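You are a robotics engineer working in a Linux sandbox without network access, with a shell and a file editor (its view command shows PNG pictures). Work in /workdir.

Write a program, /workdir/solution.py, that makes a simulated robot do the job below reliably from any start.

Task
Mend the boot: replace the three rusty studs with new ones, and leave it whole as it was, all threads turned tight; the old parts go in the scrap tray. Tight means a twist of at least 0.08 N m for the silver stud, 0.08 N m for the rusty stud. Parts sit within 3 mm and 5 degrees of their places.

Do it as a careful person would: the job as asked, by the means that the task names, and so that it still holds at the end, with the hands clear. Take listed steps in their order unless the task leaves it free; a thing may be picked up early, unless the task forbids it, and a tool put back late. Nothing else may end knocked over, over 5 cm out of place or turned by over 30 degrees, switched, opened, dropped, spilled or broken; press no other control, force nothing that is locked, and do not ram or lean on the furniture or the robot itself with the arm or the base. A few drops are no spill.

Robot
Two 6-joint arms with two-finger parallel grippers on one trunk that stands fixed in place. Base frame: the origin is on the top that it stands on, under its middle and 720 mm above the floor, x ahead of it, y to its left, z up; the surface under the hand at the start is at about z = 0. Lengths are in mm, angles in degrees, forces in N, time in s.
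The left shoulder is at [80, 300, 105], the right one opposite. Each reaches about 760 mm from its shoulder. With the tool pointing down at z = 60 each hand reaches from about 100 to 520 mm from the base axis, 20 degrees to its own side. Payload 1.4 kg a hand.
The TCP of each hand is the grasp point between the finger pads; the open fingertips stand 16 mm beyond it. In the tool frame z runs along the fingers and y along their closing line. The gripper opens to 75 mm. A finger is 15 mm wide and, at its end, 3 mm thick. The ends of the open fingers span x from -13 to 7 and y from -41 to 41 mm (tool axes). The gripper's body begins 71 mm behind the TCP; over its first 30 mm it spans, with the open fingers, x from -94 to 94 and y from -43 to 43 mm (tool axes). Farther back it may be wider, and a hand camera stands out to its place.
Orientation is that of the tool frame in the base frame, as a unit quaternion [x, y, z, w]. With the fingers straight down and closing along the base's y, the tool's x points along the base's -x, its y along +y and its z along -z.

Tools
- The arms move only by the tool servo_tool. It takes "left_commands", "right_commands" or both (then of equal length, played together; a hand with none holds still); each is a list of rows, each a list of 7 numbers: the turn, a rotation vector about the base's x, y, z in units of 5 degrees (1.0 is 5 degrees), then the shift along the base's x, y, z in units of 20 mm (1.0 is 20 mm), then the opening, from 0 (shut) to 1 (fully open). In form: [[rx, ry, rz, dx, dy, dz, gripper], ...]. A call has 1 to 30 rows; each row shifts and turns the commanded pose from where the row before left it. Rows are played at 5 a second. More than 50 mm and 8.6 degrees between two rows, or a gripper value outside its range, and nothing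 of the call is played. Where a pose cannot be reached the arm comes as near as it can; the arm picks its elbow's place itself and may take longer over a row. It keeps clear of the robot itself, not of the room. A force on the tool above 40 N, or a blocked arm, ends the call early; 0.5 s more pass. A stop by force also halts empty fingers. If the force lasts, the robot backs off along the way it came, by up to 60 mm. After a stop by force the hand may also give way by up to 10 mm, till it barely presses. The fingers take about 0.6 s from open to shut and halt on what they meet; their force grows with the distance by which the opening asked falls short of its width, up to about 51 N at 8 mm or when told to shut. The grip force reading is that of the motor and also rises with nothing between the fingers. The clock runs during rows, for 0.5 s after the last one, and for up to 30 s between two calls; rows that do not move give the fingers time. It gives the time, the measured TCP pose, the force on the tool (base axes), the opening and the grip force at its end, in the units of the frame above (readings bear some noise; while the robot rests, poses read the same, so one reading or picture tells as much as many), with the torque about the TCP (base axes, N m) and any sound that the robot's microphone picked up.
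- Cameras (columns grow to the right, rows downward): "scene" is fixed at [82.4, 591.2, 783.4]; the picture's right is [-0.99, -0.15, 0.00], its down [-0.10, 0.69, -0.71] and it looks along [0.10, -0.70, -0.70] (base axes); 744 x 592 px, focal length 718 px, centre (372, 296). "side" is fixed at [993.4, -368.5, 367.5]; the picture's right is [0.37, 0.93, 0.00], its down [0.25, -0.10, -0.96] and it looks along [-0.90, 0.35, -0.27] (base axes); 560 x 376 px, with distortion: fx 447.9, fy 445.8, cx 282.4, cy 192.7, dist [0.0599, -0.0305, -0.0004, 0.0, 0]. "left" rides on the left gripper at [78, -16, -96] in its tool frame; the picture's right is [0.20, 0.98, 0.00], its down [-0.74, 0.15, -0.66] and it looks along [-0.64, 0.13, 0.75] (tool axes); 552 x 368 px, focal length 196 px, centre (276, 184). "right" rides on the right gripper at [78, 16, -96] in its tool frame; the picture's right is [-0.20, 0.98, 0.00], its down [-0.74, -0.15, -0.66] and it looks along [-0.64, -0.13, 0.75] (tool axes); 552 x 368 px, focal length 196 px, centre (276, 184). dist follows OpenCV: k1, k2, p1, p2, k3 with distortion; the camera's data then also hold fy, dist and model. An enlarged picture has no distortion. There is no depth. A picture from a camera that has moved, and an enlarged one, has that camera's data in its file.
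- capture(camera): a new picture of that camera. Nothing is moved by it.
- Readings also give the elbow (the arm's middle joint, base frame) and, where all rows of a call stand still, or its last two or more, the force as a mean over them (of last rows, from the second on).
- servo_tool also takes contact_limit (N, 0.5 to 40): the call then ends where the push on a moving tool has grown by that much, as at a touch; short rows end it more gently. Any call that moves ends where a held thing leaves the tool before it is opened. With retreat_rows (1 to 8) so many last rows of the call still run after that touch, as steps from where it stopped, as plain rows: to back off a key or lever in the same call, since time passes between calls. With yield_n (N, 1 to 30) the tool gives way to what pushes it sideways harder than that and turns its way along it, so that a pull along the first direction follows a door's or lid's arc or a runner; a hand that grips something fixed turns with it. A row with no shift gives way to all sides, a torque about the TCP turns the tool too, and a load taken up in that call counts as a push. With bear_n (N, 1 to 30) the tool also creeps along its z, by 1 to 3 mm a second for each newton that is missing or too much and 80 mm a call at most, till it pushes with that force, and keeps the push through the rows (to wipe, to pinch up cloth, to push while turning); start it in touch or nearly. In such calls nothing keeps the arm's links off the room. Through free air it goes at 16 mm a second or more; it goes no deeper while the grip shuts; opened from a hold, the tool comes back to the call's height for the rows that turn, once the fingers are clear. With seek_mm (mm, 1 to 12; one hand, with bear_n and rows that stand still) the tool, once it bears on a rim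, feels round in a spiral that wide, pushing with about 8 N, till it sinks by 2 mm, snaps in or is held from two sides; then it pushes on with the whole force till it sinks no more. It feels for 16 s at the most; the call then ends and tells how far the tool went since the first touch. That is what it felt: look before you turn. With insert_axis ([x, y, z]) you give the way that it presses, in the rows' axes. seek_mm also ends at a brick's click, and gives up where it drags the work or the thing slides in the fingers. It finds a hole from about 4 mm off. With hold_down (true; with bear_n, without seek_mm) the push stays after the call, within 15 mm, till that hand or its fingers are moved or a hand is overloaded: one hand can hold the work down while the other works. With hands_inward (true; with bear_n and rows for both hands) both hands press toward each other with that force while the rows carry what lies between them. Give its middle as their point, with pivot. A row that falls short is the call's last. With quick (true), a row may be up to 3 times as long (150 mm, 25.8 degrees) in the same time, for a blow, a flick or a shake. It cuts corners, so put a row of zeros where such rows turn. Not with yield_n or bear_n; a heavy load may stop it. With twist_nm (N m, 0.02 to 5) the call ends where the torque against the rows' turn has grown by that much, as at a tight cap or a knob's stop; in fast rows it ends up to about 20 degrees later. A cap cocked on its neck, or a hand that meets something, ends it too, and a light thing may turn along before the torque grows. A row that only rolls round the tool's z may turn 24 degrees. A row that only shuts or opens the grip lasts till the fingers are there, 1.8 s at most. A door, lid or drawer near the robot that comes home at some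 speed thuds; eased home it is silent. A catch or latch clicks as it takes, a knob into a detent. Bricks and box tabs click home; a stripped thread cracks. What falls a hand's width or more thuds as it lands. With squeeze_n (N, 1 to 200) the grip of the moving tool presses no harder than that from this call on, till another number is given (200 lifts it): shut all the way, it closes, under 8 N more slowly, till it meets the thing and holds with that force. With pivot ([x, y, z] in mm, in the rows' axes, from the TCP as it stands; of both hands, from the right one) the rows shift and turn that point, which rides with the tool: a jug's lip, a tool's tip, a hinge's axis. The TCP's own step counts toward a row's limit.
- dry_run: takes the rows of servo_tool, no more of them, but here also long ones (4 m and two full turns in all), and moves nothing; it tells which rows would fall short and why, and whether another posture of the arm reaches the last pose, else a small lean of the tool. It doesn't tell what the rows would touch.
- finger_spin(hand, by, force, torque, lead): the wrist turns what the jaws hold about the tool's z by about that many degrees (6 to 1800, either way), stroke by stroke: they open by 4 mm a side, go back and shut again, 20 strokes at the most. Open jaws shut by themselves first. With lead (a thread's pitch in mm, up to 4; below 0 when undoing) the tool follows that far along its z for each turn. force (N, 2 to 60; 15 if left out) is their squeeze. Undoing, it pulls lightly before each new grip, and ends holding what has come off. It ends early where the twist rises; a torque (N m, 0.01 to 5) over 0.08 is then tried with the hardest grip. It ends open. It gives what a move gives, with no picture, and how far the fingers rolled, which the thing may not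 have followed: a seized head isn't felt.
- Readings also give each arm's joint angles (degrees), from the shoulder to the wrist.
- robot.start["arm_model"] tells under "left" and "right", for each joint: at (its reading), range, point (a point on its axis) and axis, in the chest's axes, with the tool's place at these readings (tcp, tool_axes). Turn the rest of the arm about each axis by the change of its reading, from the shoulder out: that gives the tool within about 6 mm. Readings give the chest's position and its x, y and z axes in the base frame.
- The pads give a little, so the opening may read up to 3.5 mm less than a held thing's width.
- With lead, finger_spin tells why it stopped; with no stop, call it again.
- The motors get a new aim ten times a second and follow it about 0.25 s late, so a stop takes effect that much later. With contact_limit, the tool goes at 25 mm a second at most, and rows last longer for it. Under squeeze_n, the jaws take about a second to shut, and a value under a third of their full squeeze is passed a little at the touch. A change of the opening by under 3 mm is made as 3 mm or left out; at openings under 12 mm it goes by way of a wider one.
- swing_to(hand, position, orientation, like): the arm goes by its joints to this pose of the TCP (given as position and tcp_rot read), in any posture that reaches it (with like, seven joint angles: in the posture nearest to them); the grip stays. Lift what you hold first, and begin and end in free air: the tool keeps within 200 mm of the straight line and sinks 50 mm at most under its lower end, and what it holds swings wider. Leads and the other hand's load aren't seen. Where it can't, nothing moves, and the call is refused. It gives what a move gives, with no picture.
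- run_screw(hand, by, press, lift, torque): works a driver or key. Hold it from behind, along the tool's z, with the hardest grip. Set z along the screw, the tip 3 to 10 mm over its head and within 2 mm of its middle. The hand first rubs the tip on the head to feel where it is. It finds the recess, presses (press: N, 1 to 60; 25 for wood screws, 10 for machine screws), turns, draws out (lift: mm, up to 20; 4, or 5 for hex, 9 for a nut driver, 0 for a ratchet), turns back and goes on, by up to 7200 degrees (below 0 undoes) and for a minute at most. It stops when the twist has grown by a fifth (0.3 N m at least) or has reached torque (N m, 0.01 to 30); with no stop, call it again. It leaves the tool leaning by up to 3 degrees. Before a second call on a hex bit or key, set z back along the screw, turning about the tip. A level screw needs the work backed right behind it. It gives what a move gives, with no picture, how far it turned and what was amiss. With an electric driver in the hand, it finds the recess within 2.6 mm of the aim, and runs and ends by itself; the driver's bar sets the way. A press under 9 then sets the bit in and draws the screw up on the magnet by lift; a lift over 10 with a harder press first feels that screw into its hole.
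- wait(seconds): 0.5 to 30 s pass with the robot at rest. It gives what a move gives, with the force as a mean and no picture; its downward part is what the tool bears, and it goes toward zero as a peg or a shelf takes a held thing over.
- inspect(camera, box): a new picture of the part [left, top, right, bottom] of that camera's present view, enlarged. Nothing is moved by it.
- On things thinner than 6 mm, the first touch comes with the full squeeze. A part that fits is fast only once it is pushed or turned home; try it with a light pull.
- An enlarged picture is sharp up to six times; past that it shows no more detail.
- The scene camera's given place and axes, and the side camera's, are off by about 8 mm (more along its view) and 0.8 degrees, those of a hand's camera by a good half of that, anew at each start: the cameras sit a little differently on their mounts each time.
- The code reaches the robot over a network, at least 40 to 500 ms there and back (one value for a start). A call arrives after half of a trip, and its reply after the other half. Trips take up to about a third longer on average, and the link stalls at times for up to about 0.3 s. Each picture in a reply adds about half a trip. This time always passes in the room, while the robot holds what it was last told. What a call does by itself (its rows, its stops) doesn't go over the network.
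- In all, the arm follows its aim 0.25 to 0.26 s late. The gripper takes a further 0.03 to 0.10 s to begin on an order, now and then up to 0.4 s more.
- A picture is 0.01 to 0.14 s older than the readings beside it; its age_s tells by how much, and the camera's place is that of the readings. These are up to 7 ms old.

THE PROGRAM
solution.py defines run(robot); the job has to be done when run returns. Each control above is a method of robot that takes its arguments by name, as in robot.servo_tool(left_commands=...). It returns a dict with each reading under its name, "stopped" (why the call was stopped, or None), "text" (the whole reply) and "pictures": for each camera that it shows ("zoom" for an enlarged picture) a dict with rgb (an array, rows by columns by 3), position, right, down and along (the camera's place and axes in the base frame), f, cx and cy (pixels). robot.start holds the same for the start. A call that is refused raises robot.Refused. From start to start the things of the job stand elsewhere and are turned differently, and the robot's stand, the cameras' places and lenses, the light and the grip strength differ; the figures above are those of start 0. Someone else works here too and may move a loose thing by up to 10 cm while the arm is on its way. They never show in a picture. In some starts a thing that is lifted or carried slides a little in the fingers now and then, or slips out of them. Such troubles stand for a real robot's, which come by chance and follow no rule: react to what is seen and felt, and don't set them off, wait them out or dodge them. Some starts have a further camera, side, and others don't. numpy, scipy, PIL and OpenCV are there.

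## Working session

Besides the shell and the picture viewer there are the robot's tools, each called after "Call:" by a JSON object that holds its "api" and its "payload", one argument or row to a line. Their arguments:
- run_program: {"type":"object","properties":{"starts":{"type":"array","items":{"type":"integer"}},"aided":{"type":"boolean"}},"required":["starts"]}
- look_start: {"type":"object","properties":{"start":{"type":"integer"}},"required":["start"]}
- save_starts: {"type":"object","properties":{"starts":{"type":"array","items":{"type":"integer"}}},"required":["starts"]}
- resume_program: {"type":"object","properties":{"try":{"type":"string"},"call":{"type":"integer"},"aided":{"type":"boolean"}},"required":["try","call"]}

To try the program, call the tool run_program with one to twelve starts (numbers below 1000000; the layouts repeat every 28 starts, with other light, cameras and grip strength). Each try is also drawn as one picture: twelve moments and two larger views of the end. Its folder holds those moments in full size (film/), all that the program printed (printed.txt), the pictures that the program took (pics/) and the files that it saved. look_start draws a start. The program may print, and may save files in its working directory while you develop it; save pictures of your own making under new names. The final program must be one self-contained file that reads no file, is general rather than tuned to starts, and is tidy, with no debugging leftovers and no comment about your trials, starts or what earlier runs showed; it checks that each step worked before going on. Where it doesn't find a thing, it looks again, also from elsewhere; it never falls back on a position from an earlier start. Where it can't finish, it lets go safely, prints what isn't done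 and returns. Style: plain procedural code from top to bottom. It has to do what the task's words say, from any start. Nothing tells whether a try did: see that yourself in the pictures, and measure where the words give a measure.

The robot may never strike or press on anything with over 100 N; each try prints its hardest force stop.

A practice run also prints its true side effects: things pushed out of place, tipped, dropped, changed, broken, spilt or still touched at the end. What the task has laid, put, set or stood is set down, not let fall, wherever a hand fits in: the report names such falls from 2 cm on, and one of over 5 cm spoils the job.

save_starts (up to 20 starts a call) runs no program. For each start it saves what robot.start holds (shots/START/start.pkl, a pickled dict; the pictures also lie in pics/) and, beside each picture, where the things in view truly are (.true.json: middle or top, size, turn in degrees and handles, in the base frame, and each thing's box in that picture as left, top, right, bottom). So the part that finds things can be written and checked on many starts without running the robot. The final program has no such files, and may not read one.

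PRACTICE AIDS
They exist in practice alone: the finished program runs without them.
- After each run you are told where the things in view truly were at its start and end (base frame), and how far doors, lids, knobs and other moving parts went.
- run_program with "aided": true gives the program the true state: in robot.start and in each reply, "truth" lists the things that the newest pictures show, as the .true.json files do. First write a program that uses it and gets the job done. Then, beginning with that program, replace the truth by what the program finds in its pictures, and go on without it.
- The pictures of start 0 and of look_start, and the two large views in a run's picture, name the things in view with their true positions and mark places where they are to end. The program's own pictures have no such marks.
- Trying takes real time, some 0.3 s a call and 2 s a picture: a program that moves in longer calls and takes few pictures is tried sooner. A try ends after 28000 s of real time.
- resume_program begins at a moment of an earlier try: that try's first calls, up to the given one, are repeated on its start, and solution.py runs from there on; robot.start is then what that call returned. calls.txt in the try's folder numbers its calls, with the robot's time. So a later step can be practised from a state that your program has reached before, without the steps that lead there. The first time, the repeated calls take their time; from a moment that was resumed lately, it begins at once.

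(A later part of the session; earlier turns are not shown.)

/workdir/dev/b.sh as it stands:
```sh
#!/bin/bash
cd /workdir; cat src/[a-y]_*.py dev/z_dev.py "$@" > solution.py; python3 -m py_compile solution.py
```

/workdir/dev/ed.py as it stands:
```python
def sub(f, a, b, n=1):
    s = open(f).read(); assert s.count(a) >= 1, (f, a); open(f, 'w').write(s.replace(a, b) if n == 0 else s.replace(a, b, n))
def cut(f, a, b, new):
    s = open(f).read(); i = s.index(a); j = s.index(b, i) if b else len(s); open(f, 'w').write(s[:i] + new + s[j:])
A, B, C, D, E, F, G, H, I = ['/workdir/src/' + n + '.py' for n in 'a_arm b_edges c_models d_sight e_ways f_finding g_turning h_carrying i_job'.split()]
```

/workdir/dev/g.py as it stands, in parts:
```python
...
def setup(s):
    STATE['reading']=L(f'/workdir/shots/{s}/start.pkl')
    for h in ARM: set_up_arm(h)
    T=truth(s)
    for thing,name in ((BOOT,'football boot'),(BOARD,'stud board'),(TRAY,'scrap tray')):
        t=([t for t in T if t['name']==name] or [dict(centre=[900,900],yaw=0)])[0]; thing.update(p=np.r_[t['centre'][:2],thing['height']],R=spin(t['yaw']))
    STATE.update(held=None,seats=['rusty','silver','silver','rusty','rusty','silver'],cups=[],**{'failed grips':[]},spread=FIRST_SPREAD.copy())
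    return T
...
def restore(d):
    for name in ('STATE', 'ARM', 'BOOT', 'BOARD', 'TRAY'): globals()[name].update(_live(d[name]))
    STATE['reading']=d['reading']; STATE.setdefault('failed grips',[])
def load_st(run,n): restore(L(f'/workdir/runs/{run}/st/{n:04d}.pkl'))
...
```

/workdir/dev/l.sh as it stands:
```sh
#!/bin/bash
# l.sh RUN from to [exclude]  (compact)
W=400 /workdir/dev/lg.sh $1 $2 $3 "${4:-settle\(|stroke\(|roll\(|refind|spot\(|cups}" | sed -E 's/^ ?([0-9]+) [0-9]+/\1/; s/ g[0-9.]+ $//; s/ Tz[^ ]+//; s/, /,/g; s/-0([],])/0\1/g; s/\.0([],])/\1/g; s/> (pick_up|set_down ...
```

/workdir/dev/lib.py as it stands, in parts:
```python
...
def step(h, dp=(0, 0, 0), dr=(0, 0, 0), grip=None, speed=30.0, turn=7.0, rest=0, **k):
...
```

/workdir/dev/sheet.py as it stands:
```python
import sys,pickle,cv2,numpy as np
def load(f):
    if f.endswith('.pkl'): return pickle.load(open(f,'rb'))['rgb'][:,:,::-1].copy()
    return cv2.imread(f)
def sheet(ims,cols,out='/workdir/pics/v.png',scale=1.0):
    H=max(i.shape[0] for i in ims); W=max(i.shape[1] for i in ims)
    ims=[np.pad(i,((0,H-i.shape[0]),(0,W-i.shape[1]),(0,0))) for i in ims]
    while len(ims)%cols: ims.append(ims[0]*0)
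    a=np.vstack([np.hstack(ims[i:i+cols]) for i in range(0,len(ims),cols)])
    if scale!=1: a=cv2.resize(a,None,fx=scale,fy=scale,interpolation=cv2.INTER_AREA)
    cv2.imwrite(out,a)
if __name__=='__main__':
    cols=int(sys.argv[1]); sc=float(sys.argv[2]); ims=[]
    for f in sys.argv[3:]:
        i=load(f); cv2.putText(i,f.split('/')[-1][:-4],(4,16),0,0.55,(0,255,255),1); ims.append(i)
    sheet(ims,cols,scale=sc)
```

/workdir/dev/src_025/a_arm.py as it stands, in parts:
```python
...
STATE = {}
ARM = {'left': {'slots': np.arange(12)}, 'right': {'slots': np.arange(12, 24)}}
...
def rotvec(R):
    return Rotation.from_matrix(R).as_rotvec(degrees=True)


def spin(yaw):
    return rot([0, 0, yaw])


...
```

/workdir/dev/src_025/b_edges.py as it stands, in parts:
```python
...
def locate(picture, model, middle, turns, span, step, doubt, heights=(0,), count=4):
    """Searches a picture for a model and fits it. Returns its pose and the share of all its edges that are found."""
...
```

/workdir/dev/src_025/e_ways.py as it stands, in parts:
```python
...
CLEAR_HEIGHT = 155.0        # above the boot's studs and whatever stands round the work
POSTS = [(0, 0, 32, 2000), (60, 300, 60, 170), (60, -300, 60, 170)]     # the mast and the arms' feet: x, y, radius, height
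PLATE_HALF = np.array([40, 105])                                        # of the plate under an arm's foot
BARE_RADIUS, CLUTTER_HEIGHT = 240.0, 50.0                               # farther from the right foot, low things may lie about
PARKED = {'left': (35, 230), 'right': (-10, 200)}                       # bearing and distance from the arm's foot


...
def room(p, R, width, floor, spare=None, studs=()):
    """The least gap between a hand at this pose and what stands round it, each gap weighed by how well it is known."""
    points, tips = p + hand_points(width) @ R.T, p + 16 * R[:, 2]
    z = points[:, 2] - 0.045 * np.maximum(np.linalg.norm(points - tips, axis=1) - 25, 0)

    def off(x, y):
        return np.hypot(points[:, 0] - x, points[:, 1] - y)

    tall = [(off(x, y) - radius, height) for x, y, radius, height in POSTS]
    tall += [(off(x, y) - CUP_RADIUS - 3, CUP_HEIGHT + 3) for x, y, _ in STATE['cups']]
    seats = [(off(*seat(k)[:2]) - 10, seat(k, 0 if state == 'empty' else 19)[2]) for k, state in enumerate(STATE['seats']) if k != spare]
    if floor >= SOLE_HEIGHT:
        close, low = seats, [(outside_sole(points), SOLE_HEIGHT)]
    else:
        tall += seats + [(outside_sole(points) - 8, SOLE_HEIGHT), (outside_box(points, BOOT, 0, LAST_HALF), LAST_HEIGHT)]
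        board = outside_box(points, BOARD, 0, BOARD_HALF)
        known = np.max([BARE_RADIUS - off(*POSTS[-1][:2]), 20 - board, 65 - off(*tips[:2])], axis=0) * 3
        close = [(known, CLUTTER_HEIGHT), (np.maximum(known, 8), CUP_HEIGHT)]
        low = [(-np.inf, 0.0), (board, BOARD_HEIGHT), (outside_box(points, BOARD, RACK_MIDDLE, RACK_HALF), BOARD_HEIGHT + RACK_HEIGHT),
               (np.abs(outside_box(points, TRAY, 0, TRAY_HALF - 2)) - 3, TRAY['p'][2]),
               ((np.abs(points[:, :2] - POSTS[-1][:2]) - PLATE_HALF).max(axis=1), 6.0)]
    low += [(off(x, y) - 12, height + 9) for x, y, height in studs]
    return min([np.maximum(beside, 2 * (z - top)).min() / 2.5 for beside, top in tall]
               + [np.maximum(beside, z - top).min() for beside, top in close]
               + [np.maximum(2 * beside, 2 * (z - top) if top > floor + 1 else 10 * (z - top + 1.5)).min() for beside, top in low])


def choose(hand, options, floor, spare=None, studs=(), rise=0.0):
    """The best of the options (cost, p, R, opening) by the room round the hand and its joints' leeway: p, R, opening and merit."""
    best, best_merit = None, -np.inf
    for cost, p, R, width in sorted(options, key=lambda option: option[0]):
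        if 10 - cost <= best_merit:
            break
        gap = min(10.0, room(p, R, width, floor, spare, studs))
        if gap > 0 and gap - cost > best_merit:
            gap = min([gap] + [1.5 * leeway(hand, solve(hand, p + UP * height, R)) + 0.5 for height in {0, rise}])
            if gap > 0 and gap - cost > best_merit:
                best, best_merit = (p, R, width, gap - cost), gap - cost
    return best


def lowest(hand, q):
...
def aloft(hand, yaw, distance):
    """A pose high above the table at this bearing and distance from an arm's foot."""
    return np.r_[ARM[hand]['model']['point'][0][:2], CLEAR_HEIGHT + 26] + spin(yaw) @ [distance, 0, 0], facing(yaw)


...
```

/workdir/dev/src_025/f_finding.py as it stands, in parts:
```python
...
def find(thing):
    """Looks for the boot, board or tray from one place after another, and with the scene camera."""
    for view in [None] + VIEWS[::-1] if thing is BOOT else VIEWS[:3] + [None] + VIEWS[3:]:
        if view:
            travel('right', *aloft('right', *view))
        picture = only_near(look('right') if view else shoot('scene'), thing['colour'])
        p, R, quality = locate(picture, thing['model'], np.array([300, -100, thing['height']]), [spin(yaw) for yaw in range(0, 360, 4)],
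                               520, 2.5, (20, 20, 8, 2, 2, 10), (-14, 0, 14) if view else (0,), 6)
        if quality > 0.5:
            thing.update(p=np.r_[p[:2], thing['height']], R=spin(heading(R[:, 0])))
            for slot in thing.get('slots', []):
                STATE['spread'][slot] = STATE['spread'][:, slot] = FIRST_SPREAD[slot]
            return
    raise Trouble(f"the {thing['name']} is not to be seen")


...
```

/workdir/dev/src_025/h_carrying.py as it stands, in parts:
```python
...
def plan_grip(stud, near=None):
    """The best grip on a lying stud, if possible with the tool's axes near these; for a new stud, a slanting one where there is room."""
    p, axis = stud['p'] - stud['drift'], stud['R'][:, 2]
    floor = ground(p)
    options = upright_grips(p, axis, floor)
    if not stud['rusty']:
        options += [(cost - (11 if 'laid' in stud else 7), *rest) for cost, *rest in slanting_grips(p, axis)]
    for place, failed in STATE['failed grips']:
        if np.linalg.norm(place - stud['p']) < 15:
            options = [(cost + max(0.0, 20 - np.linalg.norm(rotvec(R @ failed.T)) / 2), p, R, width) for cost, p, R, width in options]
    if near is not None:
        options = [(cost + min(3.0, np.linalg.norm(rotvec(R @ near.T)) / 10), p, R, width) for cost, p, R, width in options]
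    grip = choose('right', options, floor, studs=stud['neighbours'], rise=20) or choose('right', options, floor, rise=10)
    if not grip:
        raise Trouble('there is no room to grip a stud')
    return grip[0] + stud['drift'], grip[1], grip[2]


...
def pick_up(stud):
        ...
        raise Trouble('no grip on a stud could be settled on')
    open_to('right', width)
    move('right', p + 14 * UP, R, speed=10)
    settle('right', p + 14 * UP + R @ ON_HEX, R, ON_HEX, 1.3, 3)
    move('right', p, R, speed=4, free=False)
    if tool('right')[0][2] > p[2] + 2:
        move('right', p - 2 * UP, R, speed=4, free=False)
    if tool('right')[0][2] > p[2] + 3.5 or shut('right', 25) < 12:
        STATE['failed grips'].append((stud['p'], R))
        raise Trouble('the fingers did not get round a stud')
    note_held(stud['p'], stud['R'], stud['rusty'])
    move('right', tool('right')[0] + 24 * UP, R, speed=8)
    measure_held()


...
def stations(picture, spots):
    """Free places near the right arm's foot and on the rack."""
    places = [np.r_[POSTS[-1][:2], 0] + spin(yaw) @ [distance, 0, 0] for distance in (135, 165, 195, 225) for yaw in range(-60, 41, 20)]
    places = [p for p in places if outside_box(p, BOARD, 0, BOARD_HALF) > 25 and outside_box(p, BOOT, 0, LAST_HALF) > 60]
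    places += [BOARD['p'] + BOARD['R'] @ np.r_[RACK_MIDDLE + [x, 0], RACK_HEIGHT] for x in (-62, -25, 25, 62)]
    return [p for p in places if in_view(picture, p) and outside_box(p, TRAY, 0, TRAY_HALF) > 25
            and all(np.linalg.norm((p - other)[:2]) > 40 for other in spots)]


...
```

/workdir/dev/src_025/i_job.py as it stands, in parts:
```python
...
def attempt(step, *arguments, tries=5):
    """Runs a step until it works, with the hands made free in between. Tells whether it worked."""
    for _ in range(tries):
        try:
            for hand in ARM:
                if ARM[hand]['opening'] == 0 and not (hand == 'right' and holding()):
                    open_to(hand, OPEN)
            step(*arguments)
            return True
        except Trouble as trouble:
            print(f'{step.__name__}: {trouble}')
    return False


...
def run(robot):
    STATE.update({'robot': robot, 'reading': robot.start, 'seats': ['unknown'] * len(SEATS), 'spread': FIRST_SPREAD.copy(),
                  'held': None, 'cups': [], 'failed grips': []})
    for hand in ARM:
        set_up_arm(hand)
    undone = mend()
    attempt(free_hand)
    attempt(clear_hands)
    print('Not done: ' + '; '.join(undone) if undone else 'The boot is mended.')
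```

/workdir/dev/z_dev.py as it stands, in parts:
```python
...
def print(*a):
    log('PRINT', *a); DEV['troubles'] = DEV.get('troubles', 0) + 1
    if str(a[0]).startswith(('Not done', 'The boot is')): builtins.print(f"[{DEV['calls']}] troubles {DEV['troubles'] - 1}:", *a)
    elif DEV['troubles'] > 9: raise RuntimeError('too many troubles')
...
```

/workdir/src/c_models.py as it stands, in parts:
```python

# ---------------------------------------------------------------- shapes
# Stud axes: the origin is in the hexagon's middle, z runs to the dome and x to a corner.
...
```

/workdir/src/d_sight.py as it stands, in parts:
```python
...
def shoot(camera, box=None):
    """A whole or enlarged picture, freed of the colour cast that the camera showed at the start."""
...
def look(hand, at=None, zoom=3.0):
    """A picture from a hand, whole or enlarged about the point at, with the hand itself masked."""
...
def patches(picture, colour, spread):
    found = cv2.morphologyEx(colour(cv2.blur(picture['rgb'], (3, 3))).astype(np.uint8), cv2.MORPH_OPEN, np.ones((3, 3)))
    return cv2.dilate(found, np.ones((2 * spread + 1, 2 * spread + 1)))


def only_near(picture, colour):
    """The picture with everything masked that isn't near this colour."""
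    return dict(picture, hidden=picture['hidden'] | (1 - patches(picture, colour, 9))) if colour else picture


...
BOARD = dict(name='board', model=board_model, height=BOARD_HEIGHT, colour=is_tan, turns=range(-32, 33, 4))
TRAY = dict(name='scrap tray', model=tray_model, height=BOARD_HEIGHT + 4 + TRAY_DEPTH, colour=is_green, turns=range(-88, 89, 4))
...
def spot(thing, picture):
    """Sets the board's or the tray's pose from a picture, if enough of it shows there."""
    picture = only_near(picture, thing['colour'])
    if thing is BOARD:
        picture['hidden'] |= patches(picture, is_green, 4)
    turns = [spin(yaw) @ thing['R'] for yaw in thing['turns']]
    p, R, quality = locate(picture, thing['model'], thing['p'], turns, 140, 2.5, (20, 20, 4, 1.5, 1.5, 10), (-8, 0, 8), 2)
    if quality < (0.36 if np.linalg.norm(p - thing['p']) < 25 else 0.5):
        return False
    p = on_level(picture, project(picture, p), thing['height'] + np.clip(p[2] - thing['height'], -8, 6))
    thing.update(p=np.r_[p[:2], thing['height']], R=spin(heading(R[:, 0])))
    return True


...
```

View /workdir/pics/v.png

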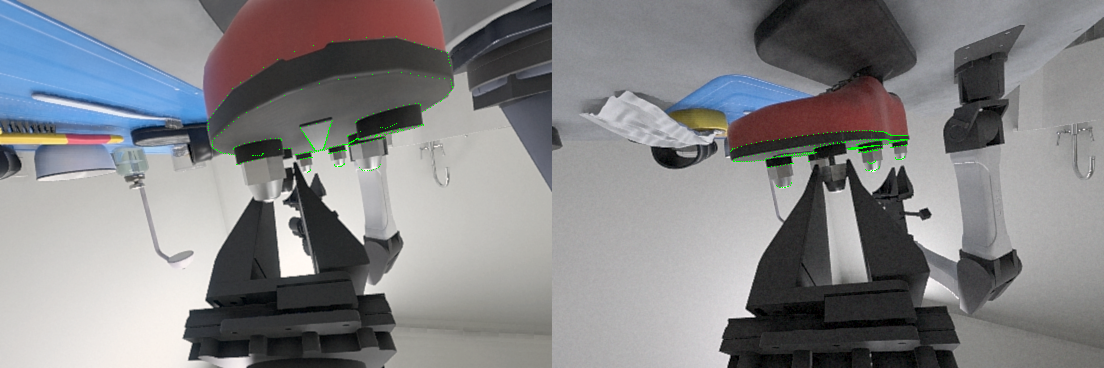

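```bash
cd /workdir/dev; cat > p3.py <<'E'
from ed import *
cut(D,"def only_near(","# ------",'''def showing(thing, picture):
    """The picture with everything masked that can't be part of a thing, by its colour."""
    hidden = picture['hidden'].copy()
    if thing['colour']:
        hidden |= 1 - patches(picture, thing['colour'], 9)
    if thing is BOARD:
        hidden |= patches(picture, TRAY['colour'], 4)
    return dict(picture, hidden=hidden)


''')
sub(D,"""    picture = only_near(picture, thing['colour'])
    if thing is BOARD:
        picture['hidden'] |= patches(picture, is_green, 4)
""","""    picture = showing(thing, picture)
""")
sub(F,"only_near(look('right') if view else shoot('scene'), thing['colour'])","showing(thing, look('right') if view else shoot('scene'))")
sub(F,"""6)
        if quality > 0.5:
""","""6)
        if thing is BOARD and quality > 0.5:
            _, R, quality = locate(picture, rack_model, p, [R, R @ spin(180)], 5, 2.5, (3, 3, 3, 0.5, 0.5, 0.5))
        if quality > 0.5:
""")
sub(E,"""POSTS = [(0, 0, 32, 2000), (60, 300, 60, 170), (60, -300, 60, 170)]     # the mast and the arms' feet: x, y, radius, height
PLATE_HALF = np.array([40, 105])                                        # of the plate under an arm's foot
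BARE_RADIUS, CLUTTER_HEIGHT = 240.0, 50.0                               # farther from the right foot, low things may lie about
PARKED = {'left': (35, 230), 'right': (-10, 200)}                       # bearing and distance from the arm's foot
""","""MAST_RADIUS, FOOT_RADIUS, FOOT_HEIGHT = 32.0, 60.0, 170.0
FEET = {'left': np.array([60, 300, 0]), 'right': np.array([60, -300, 0])}
PLATE_HALF = np.array([40, 105])                    # of the plate under an arm's foot
BARE_RADIUS, CLUTTER_HEIGHT = 240.0, 50.0           # farther from the right foot, low things may lie about
PARKED = {'left': (35, 230), 'right': (-10, 200)}   # bearing and distance from the arm's foot
""")
sub(E,"""    tall = [(off(x, y) - radius, height) for x, y, radius, height in POSTS]
""","""    tall = [(off(0, 0) - MAST_RADIUS, np.inf)] + [((off(x, y) - FOOT_RADIUS) / 2, FOOT_HEIGHT) for x, y, _ in FEET.values()]
""")
sub(E,"off(*POSTS[-1][:2])","off(*FEET['right'][:2])")
sub(E,"(np.abs(points[:, :2] - POSTS[-1][:2]) - PLATE_HALF)","(np.abs(points - FEET['right'])[:, :2] - PLATE_HALF)")
sub(E,"np.r_[ARM[hand]['model']['point'][0][:2], CLEAR_HEIGHT + 26] + spin(yaw) @ [distance, 0, 0]","FEET[hand] + spin(yaw) @ [distance, 0, CLEAR_HEIGHT + 26]")
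sub(E,'''    """The best of the options (cost, p, R, opening) by the room round the hand and its joints' leeway: p, R, opening and merit."""
    best, best_merit = None, -np.inf
''','''    """The best of the options (cost, p, R, opening) by the room round the hand and its joints' leeway: p, R, opening and merit.
    Poses like those that have led to trouble cost more."""
    for p_failed, R_failed in STATE['failed']:
        options = [(cost + np.clip(35 - max(15, np.linalg.norm(p - p_failed)) - np.linalg.norm(rotvec(R @ R_failed.T)) / 2, 0, 20), p, R, width)
                   for cost, p, R, width in options]
    best, best_merit = None, -np.inf
''')
sub(E,"""gap - cost), gap - cost
    return best
""","""gap - cost), gap - cost
    STATE['chosen'] = [best[:2]] if best else []
    return best
""")
cut(H,"    for place, failed in STATE['failed grips']:","    if near is not None:","")
sub(H,"        STATE['failed grips'].append((stud['p'], R))\n","")
sub(H,"np.r_[POSTS[-1][:2], 0] + spin(yaw) @ [distance, 0, 0] for distance in (135, 165, 195, 225) for yaw in range(-60, 41, 20)","FEET['right'] + spin(yaw) @ [distance, 0, 0] for distance in (160, 180, 200, 225) for yaw in range(-60, 41, 20)")
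sub(I,"""            print(f'{step.__name__}: {trouble}')
""","""            print(f'{step.__name__}: {trouble}')
            STATE['failed'] += STATE.pop('chosen', [])
""")
sub(I,"'failed grips': []","'failed': []")
sub('g.py',"**{'failed grips':[]}","failed=[]"); sub('g.py',"STATE.setdefault('failed grips',[])","STATE.setdefault('failed',[])")
E
python3 p3.py; grep -n "POSTS\|only_near" ../src/*.py; (OMP_NUM_THREADS=1 python3 t32.py 0 2 > /tmp/a.txt 2>&1 &  OMP_NUM_THREADS=1 python3 t32.py 1 2 > /tmp/b.txt 2>&1; wait); sleep 10; sort -n /tmp/a.txt /tmp/b.txt | grep -v -E "^[0-9]+( t[0-9]+ L[0-9]+a[-0-9]+ >\[[0-9]+,-[0-9]+,26\] L[0-9]+a[-0-9]+ YYY \|?)* [0-9]+$"; cat t45.py | head -20; W=200 ./l.sh 025_start79 1490 1499 "lying|cups|spot" | cut -c1-200
```

```text
0 t110 L0a-135 >[263,-367,26] L40a180 YYY | t90 L0a-150 >[263,-243,26] L38a-180 YYY | t90 L12a-15 >[263,-367,26] L40a180 YYY 2
1 t90 L0a-75 >[259,-347,26] L44a-180 YYY | t90 L25a-0 >[259,-347,26] L44a180 YYY | t90 L12a-165 >[257,-310,26] L40a180 YYY 3
2 t90 L0a-90 >[259,-205,26] L38a-180 YYY | t78 L12a-78 >[263,-292,26] L44a180 YYY | t91 L12a15 >[263,-292,26] L44a180 YYY 2
3 t90 L0a-0 >[240,-300,8] L38a-180 YYY | t90 L25a180 >[150,-456,8] L38a180 YYY | t90 L12a-0 >[229,-238,8] L38a-180 YYY 5
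4 t90 L0a-0 >[263,-317,26] L46a180 YYY | t90 L12a0 >[263,-280,26] L44a-180 YYY | t90 L0a-120 >[263,-193,26] L38a-180 YYY 2
5 t90 L12a-105 >[322,-197,26] L38a180 YYY | t90 L0a-0 >[240,-300,8] L38a-180 YYY | t90 L12a105 >[260,-300,8] L38a180 YYY 4
6 t90 L25a-76 >[307,-170,26] L38a180 YYY | t90 L38a180 YYY | t90 L25a0 >[220,-300,8] L38a-180 YYY 3
7 t90 L0a-0 >[276,-290,26] L44a180 YYY | t90 L0a-135 >[276,-290,26] L44a180 YYY | t90 L12a-0 >[276,-290,26] L44a180 YYY 3
8 t74 L12a-74 >[263,-230,26] L46a-180 YYY | t90 L12a-15 >[263,-230,26] L46a180 YYY | t90 L0a-0 >[263,-230,26] L46a180 YYY 3
9 t90 L12a-165 >[229,-362,8] L38a180 YYY | t90 L25a-132 >[294,-285,26] L46a180 YYY | t90 L12a-90 >[298,-248,26] L44a180 YYY 5
10 t90 L0a-60 >[218,-219,26] L46a-180 YYY | t110 L12a-166 >[214,-269,26] L38a180 YYY | t90 L12a105 >[218,-219,26] L44a-180 YYY 2
11 t90 L0a-60 >[229,-238,8] L38a-180 YYY | t90 L0a-0 >[289,-300,26] L46a-180 YYY | t90 L25a-0 >[229,-238,8] L38a-180 YYY 4
12 t42 L12a-117 >[325,-216,26] L38a180 YYY | t90 L0a-15 >[229,-238,8] L38a180 YYY | t90 L38a-180 YYY 2
13 t90 L12a-0 >[256,-399,26] L46a180 YYY | t90 L12a-0 >[256,-399,26] L46a-180 YYY | t90 L12a0 >[256,-399,26] L46a-180 YYY 2
14 t90 L25a-48 >[229,-362,8] L38a180 YYY | t105 L12a-0 >[240,-300,8] L38a180 YYY | t90 L42a180 YYY 3
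15 t90 L12a75 >[263,-317,26] L46a180 YYY | t110 L12a57 >[263,-317,26] L46a180 YYY | t90 L12a61 >[263,-317,26] L46a180 YYY 2
16 t90 L25a0 >[277,-334,26] L44a180 YYY | t90 L0a105 >[277,-334,26] L44a180 YYY | t90 L12a180 >[150,-456,8] L38a-180 YYY 3
17 t90 L12a-31 >[263,-367,26] L38a180 YYY | t90 L12a0 >[263,-367,26] L42a-180 YYY | t90 L0a-75 >[263,-330,26] L44a180 YYY 2
18 t90 L12a-0 >[250,-329,26] L46a-180 YYY | t90 L12a180 >[250,-329,26] L37a-180 YYY | t90 L12a31 >[257,-243,26] L46a-180 YYY 2
19 t90 L12a-15 >[205,-387,26] L44a180 YYY | t90 L12a31 >[205,-387,26] L44a-180 YYY | t90 L12a-0 >[205,-387,26] L44a-180 YYY 2
20 t90 L0a0 >[263,-317,26] L46a180 YYY | t90 L0a90 >[263,-280,26] L44a180 YYY | t90 L0a120 >[263,-280,26] L38a180 YYY 2
21 t90 L12a-75 >[300,-213,26] L38a180 YYY | t90 L12a180 >[140,-439,8] L38a-180 YYY | t90 L12a-0 >[303,-299,26] L42a-180 YYY 3
22 t90 L42a-180 YYY | t90 L0a-60 >[242,-217,26] L46a180 YYY | t90 L0a-105 >[238,-180,26] L38a180 YYY 1
23 t90 L0a75 >[259,-331,26] L46a-180 YYY | t90 L12a-75 >[261,-207,26] L38a180 YYY | t90 L12a75 >[259,-331,26] L46a180 YYY 2
24 t90 L12a61 >[263,-367,26] L46a180 YYY | t90 L12a0 >[263,-367,26] L46a-180 YYY | t90 L12a-0 >[263,-367,26] L46a-180 YYY 2
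25 t90 L0a75 >[273,-416,26] L44a-180 YYY | t90 L0a-105 >[273,-416,26] L46a-180 YYY | t90 L12a-105 >[273,-416,26] L40a180 YYY 3
26 t90 L12a-105 >[273,-368,26] L40a-180 YYY | t90 L0a-150 >[273,-368,26] L46a180 YYY | t97 L12a1 >[273,-368,26] L37a180 YYY 3
27 t90 L12a-0 >[267,-331,26] L46a180 YYY | t90 L12a-0 >[267,-331,26] L46a180 YYY | t90 L0a15 >[267,-331,26] L46a180 YYY 3
from g import *
for s in range(28):
    T=setup(s); o=[]
    for k in (0,3,4):
        P={h:plan_strokes(h,k) for h in ARM}; h=max(P,key=lambda h:P[h]['merit']+(40 if h=='right' else 0)); p=P[h]
        o.append(f"{h[0]}{p.get('lean')}/{p.get('greatest',0)-p.get('least',0):.0f}")
    print(s,*o,end=' | ')
1497 ODD ["right hand out of reach,approached as far as the arm can: row 11 (row 11: the arm would meet the robot's body; short by 27.0 mm and 3.0 degrees)"]
1498 PRINT put_in: the right hand could not go where it was sent
1498 > put_in(4)
1498 > find_loose()
1499 go_over([200,-300,181],<y0 z[0,0,-1]>) -> r [197.9,-298,185.7] <y0 z[0.1,0,-1]> F[1.2,1,0.8] w30.6
```

```bash
cd /workdir; (cd dev; python3 t45.py | fold -w 200); dev/b.sh
```

```text
0 l6/200 r0/240 r0/240 | 1 l6/220 r0/240 r0/210 | 2 l6/220 r6/200 r0/240 | 3 l6/200 l0/240 r0/240 | 4 l6/220 r6/200 r0/240 | 5 l0/120 r6/200 r0/240 | 6 l6/220 l6/220 r0/240 | 7 l6/200 r6/180 r0/240 | 
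8 l0/180 l6/220 r0/240 | 9 l6/220 l6/220 r0/240 | 10 l6/220 r6/200 r0/240 | 11 l6/140 l0/240 r0/240 | 12 l6/220 r12/120 r0/240 | 13 l6/200 r0/240 r0/240 | 14 l6/220 r0/240 r6/170 | 15 l6/200 r6/200 r0
/240 | 16 l6/220 r6/220 r0/240 | 17 r6/90 r0/240 r0/240 | 18 l6/180 r6/220 r0/80 | 19 l6/220 r0/240 r20/160 | 20 l6/220 r6/200 r0/240 | 21 l6/180 r6/220 r0/180 | 22 l6/240 r6/200 r0/240 | 23 l6/220 r6
/220 r0/240 | 24 l6/220 r0/240 r0/240 | 25 r6/200 r0/240 r0/240 | 26 r6/140 r0/240 r0/240 | 27 l6/200 r0/240 r6/180 | 
```

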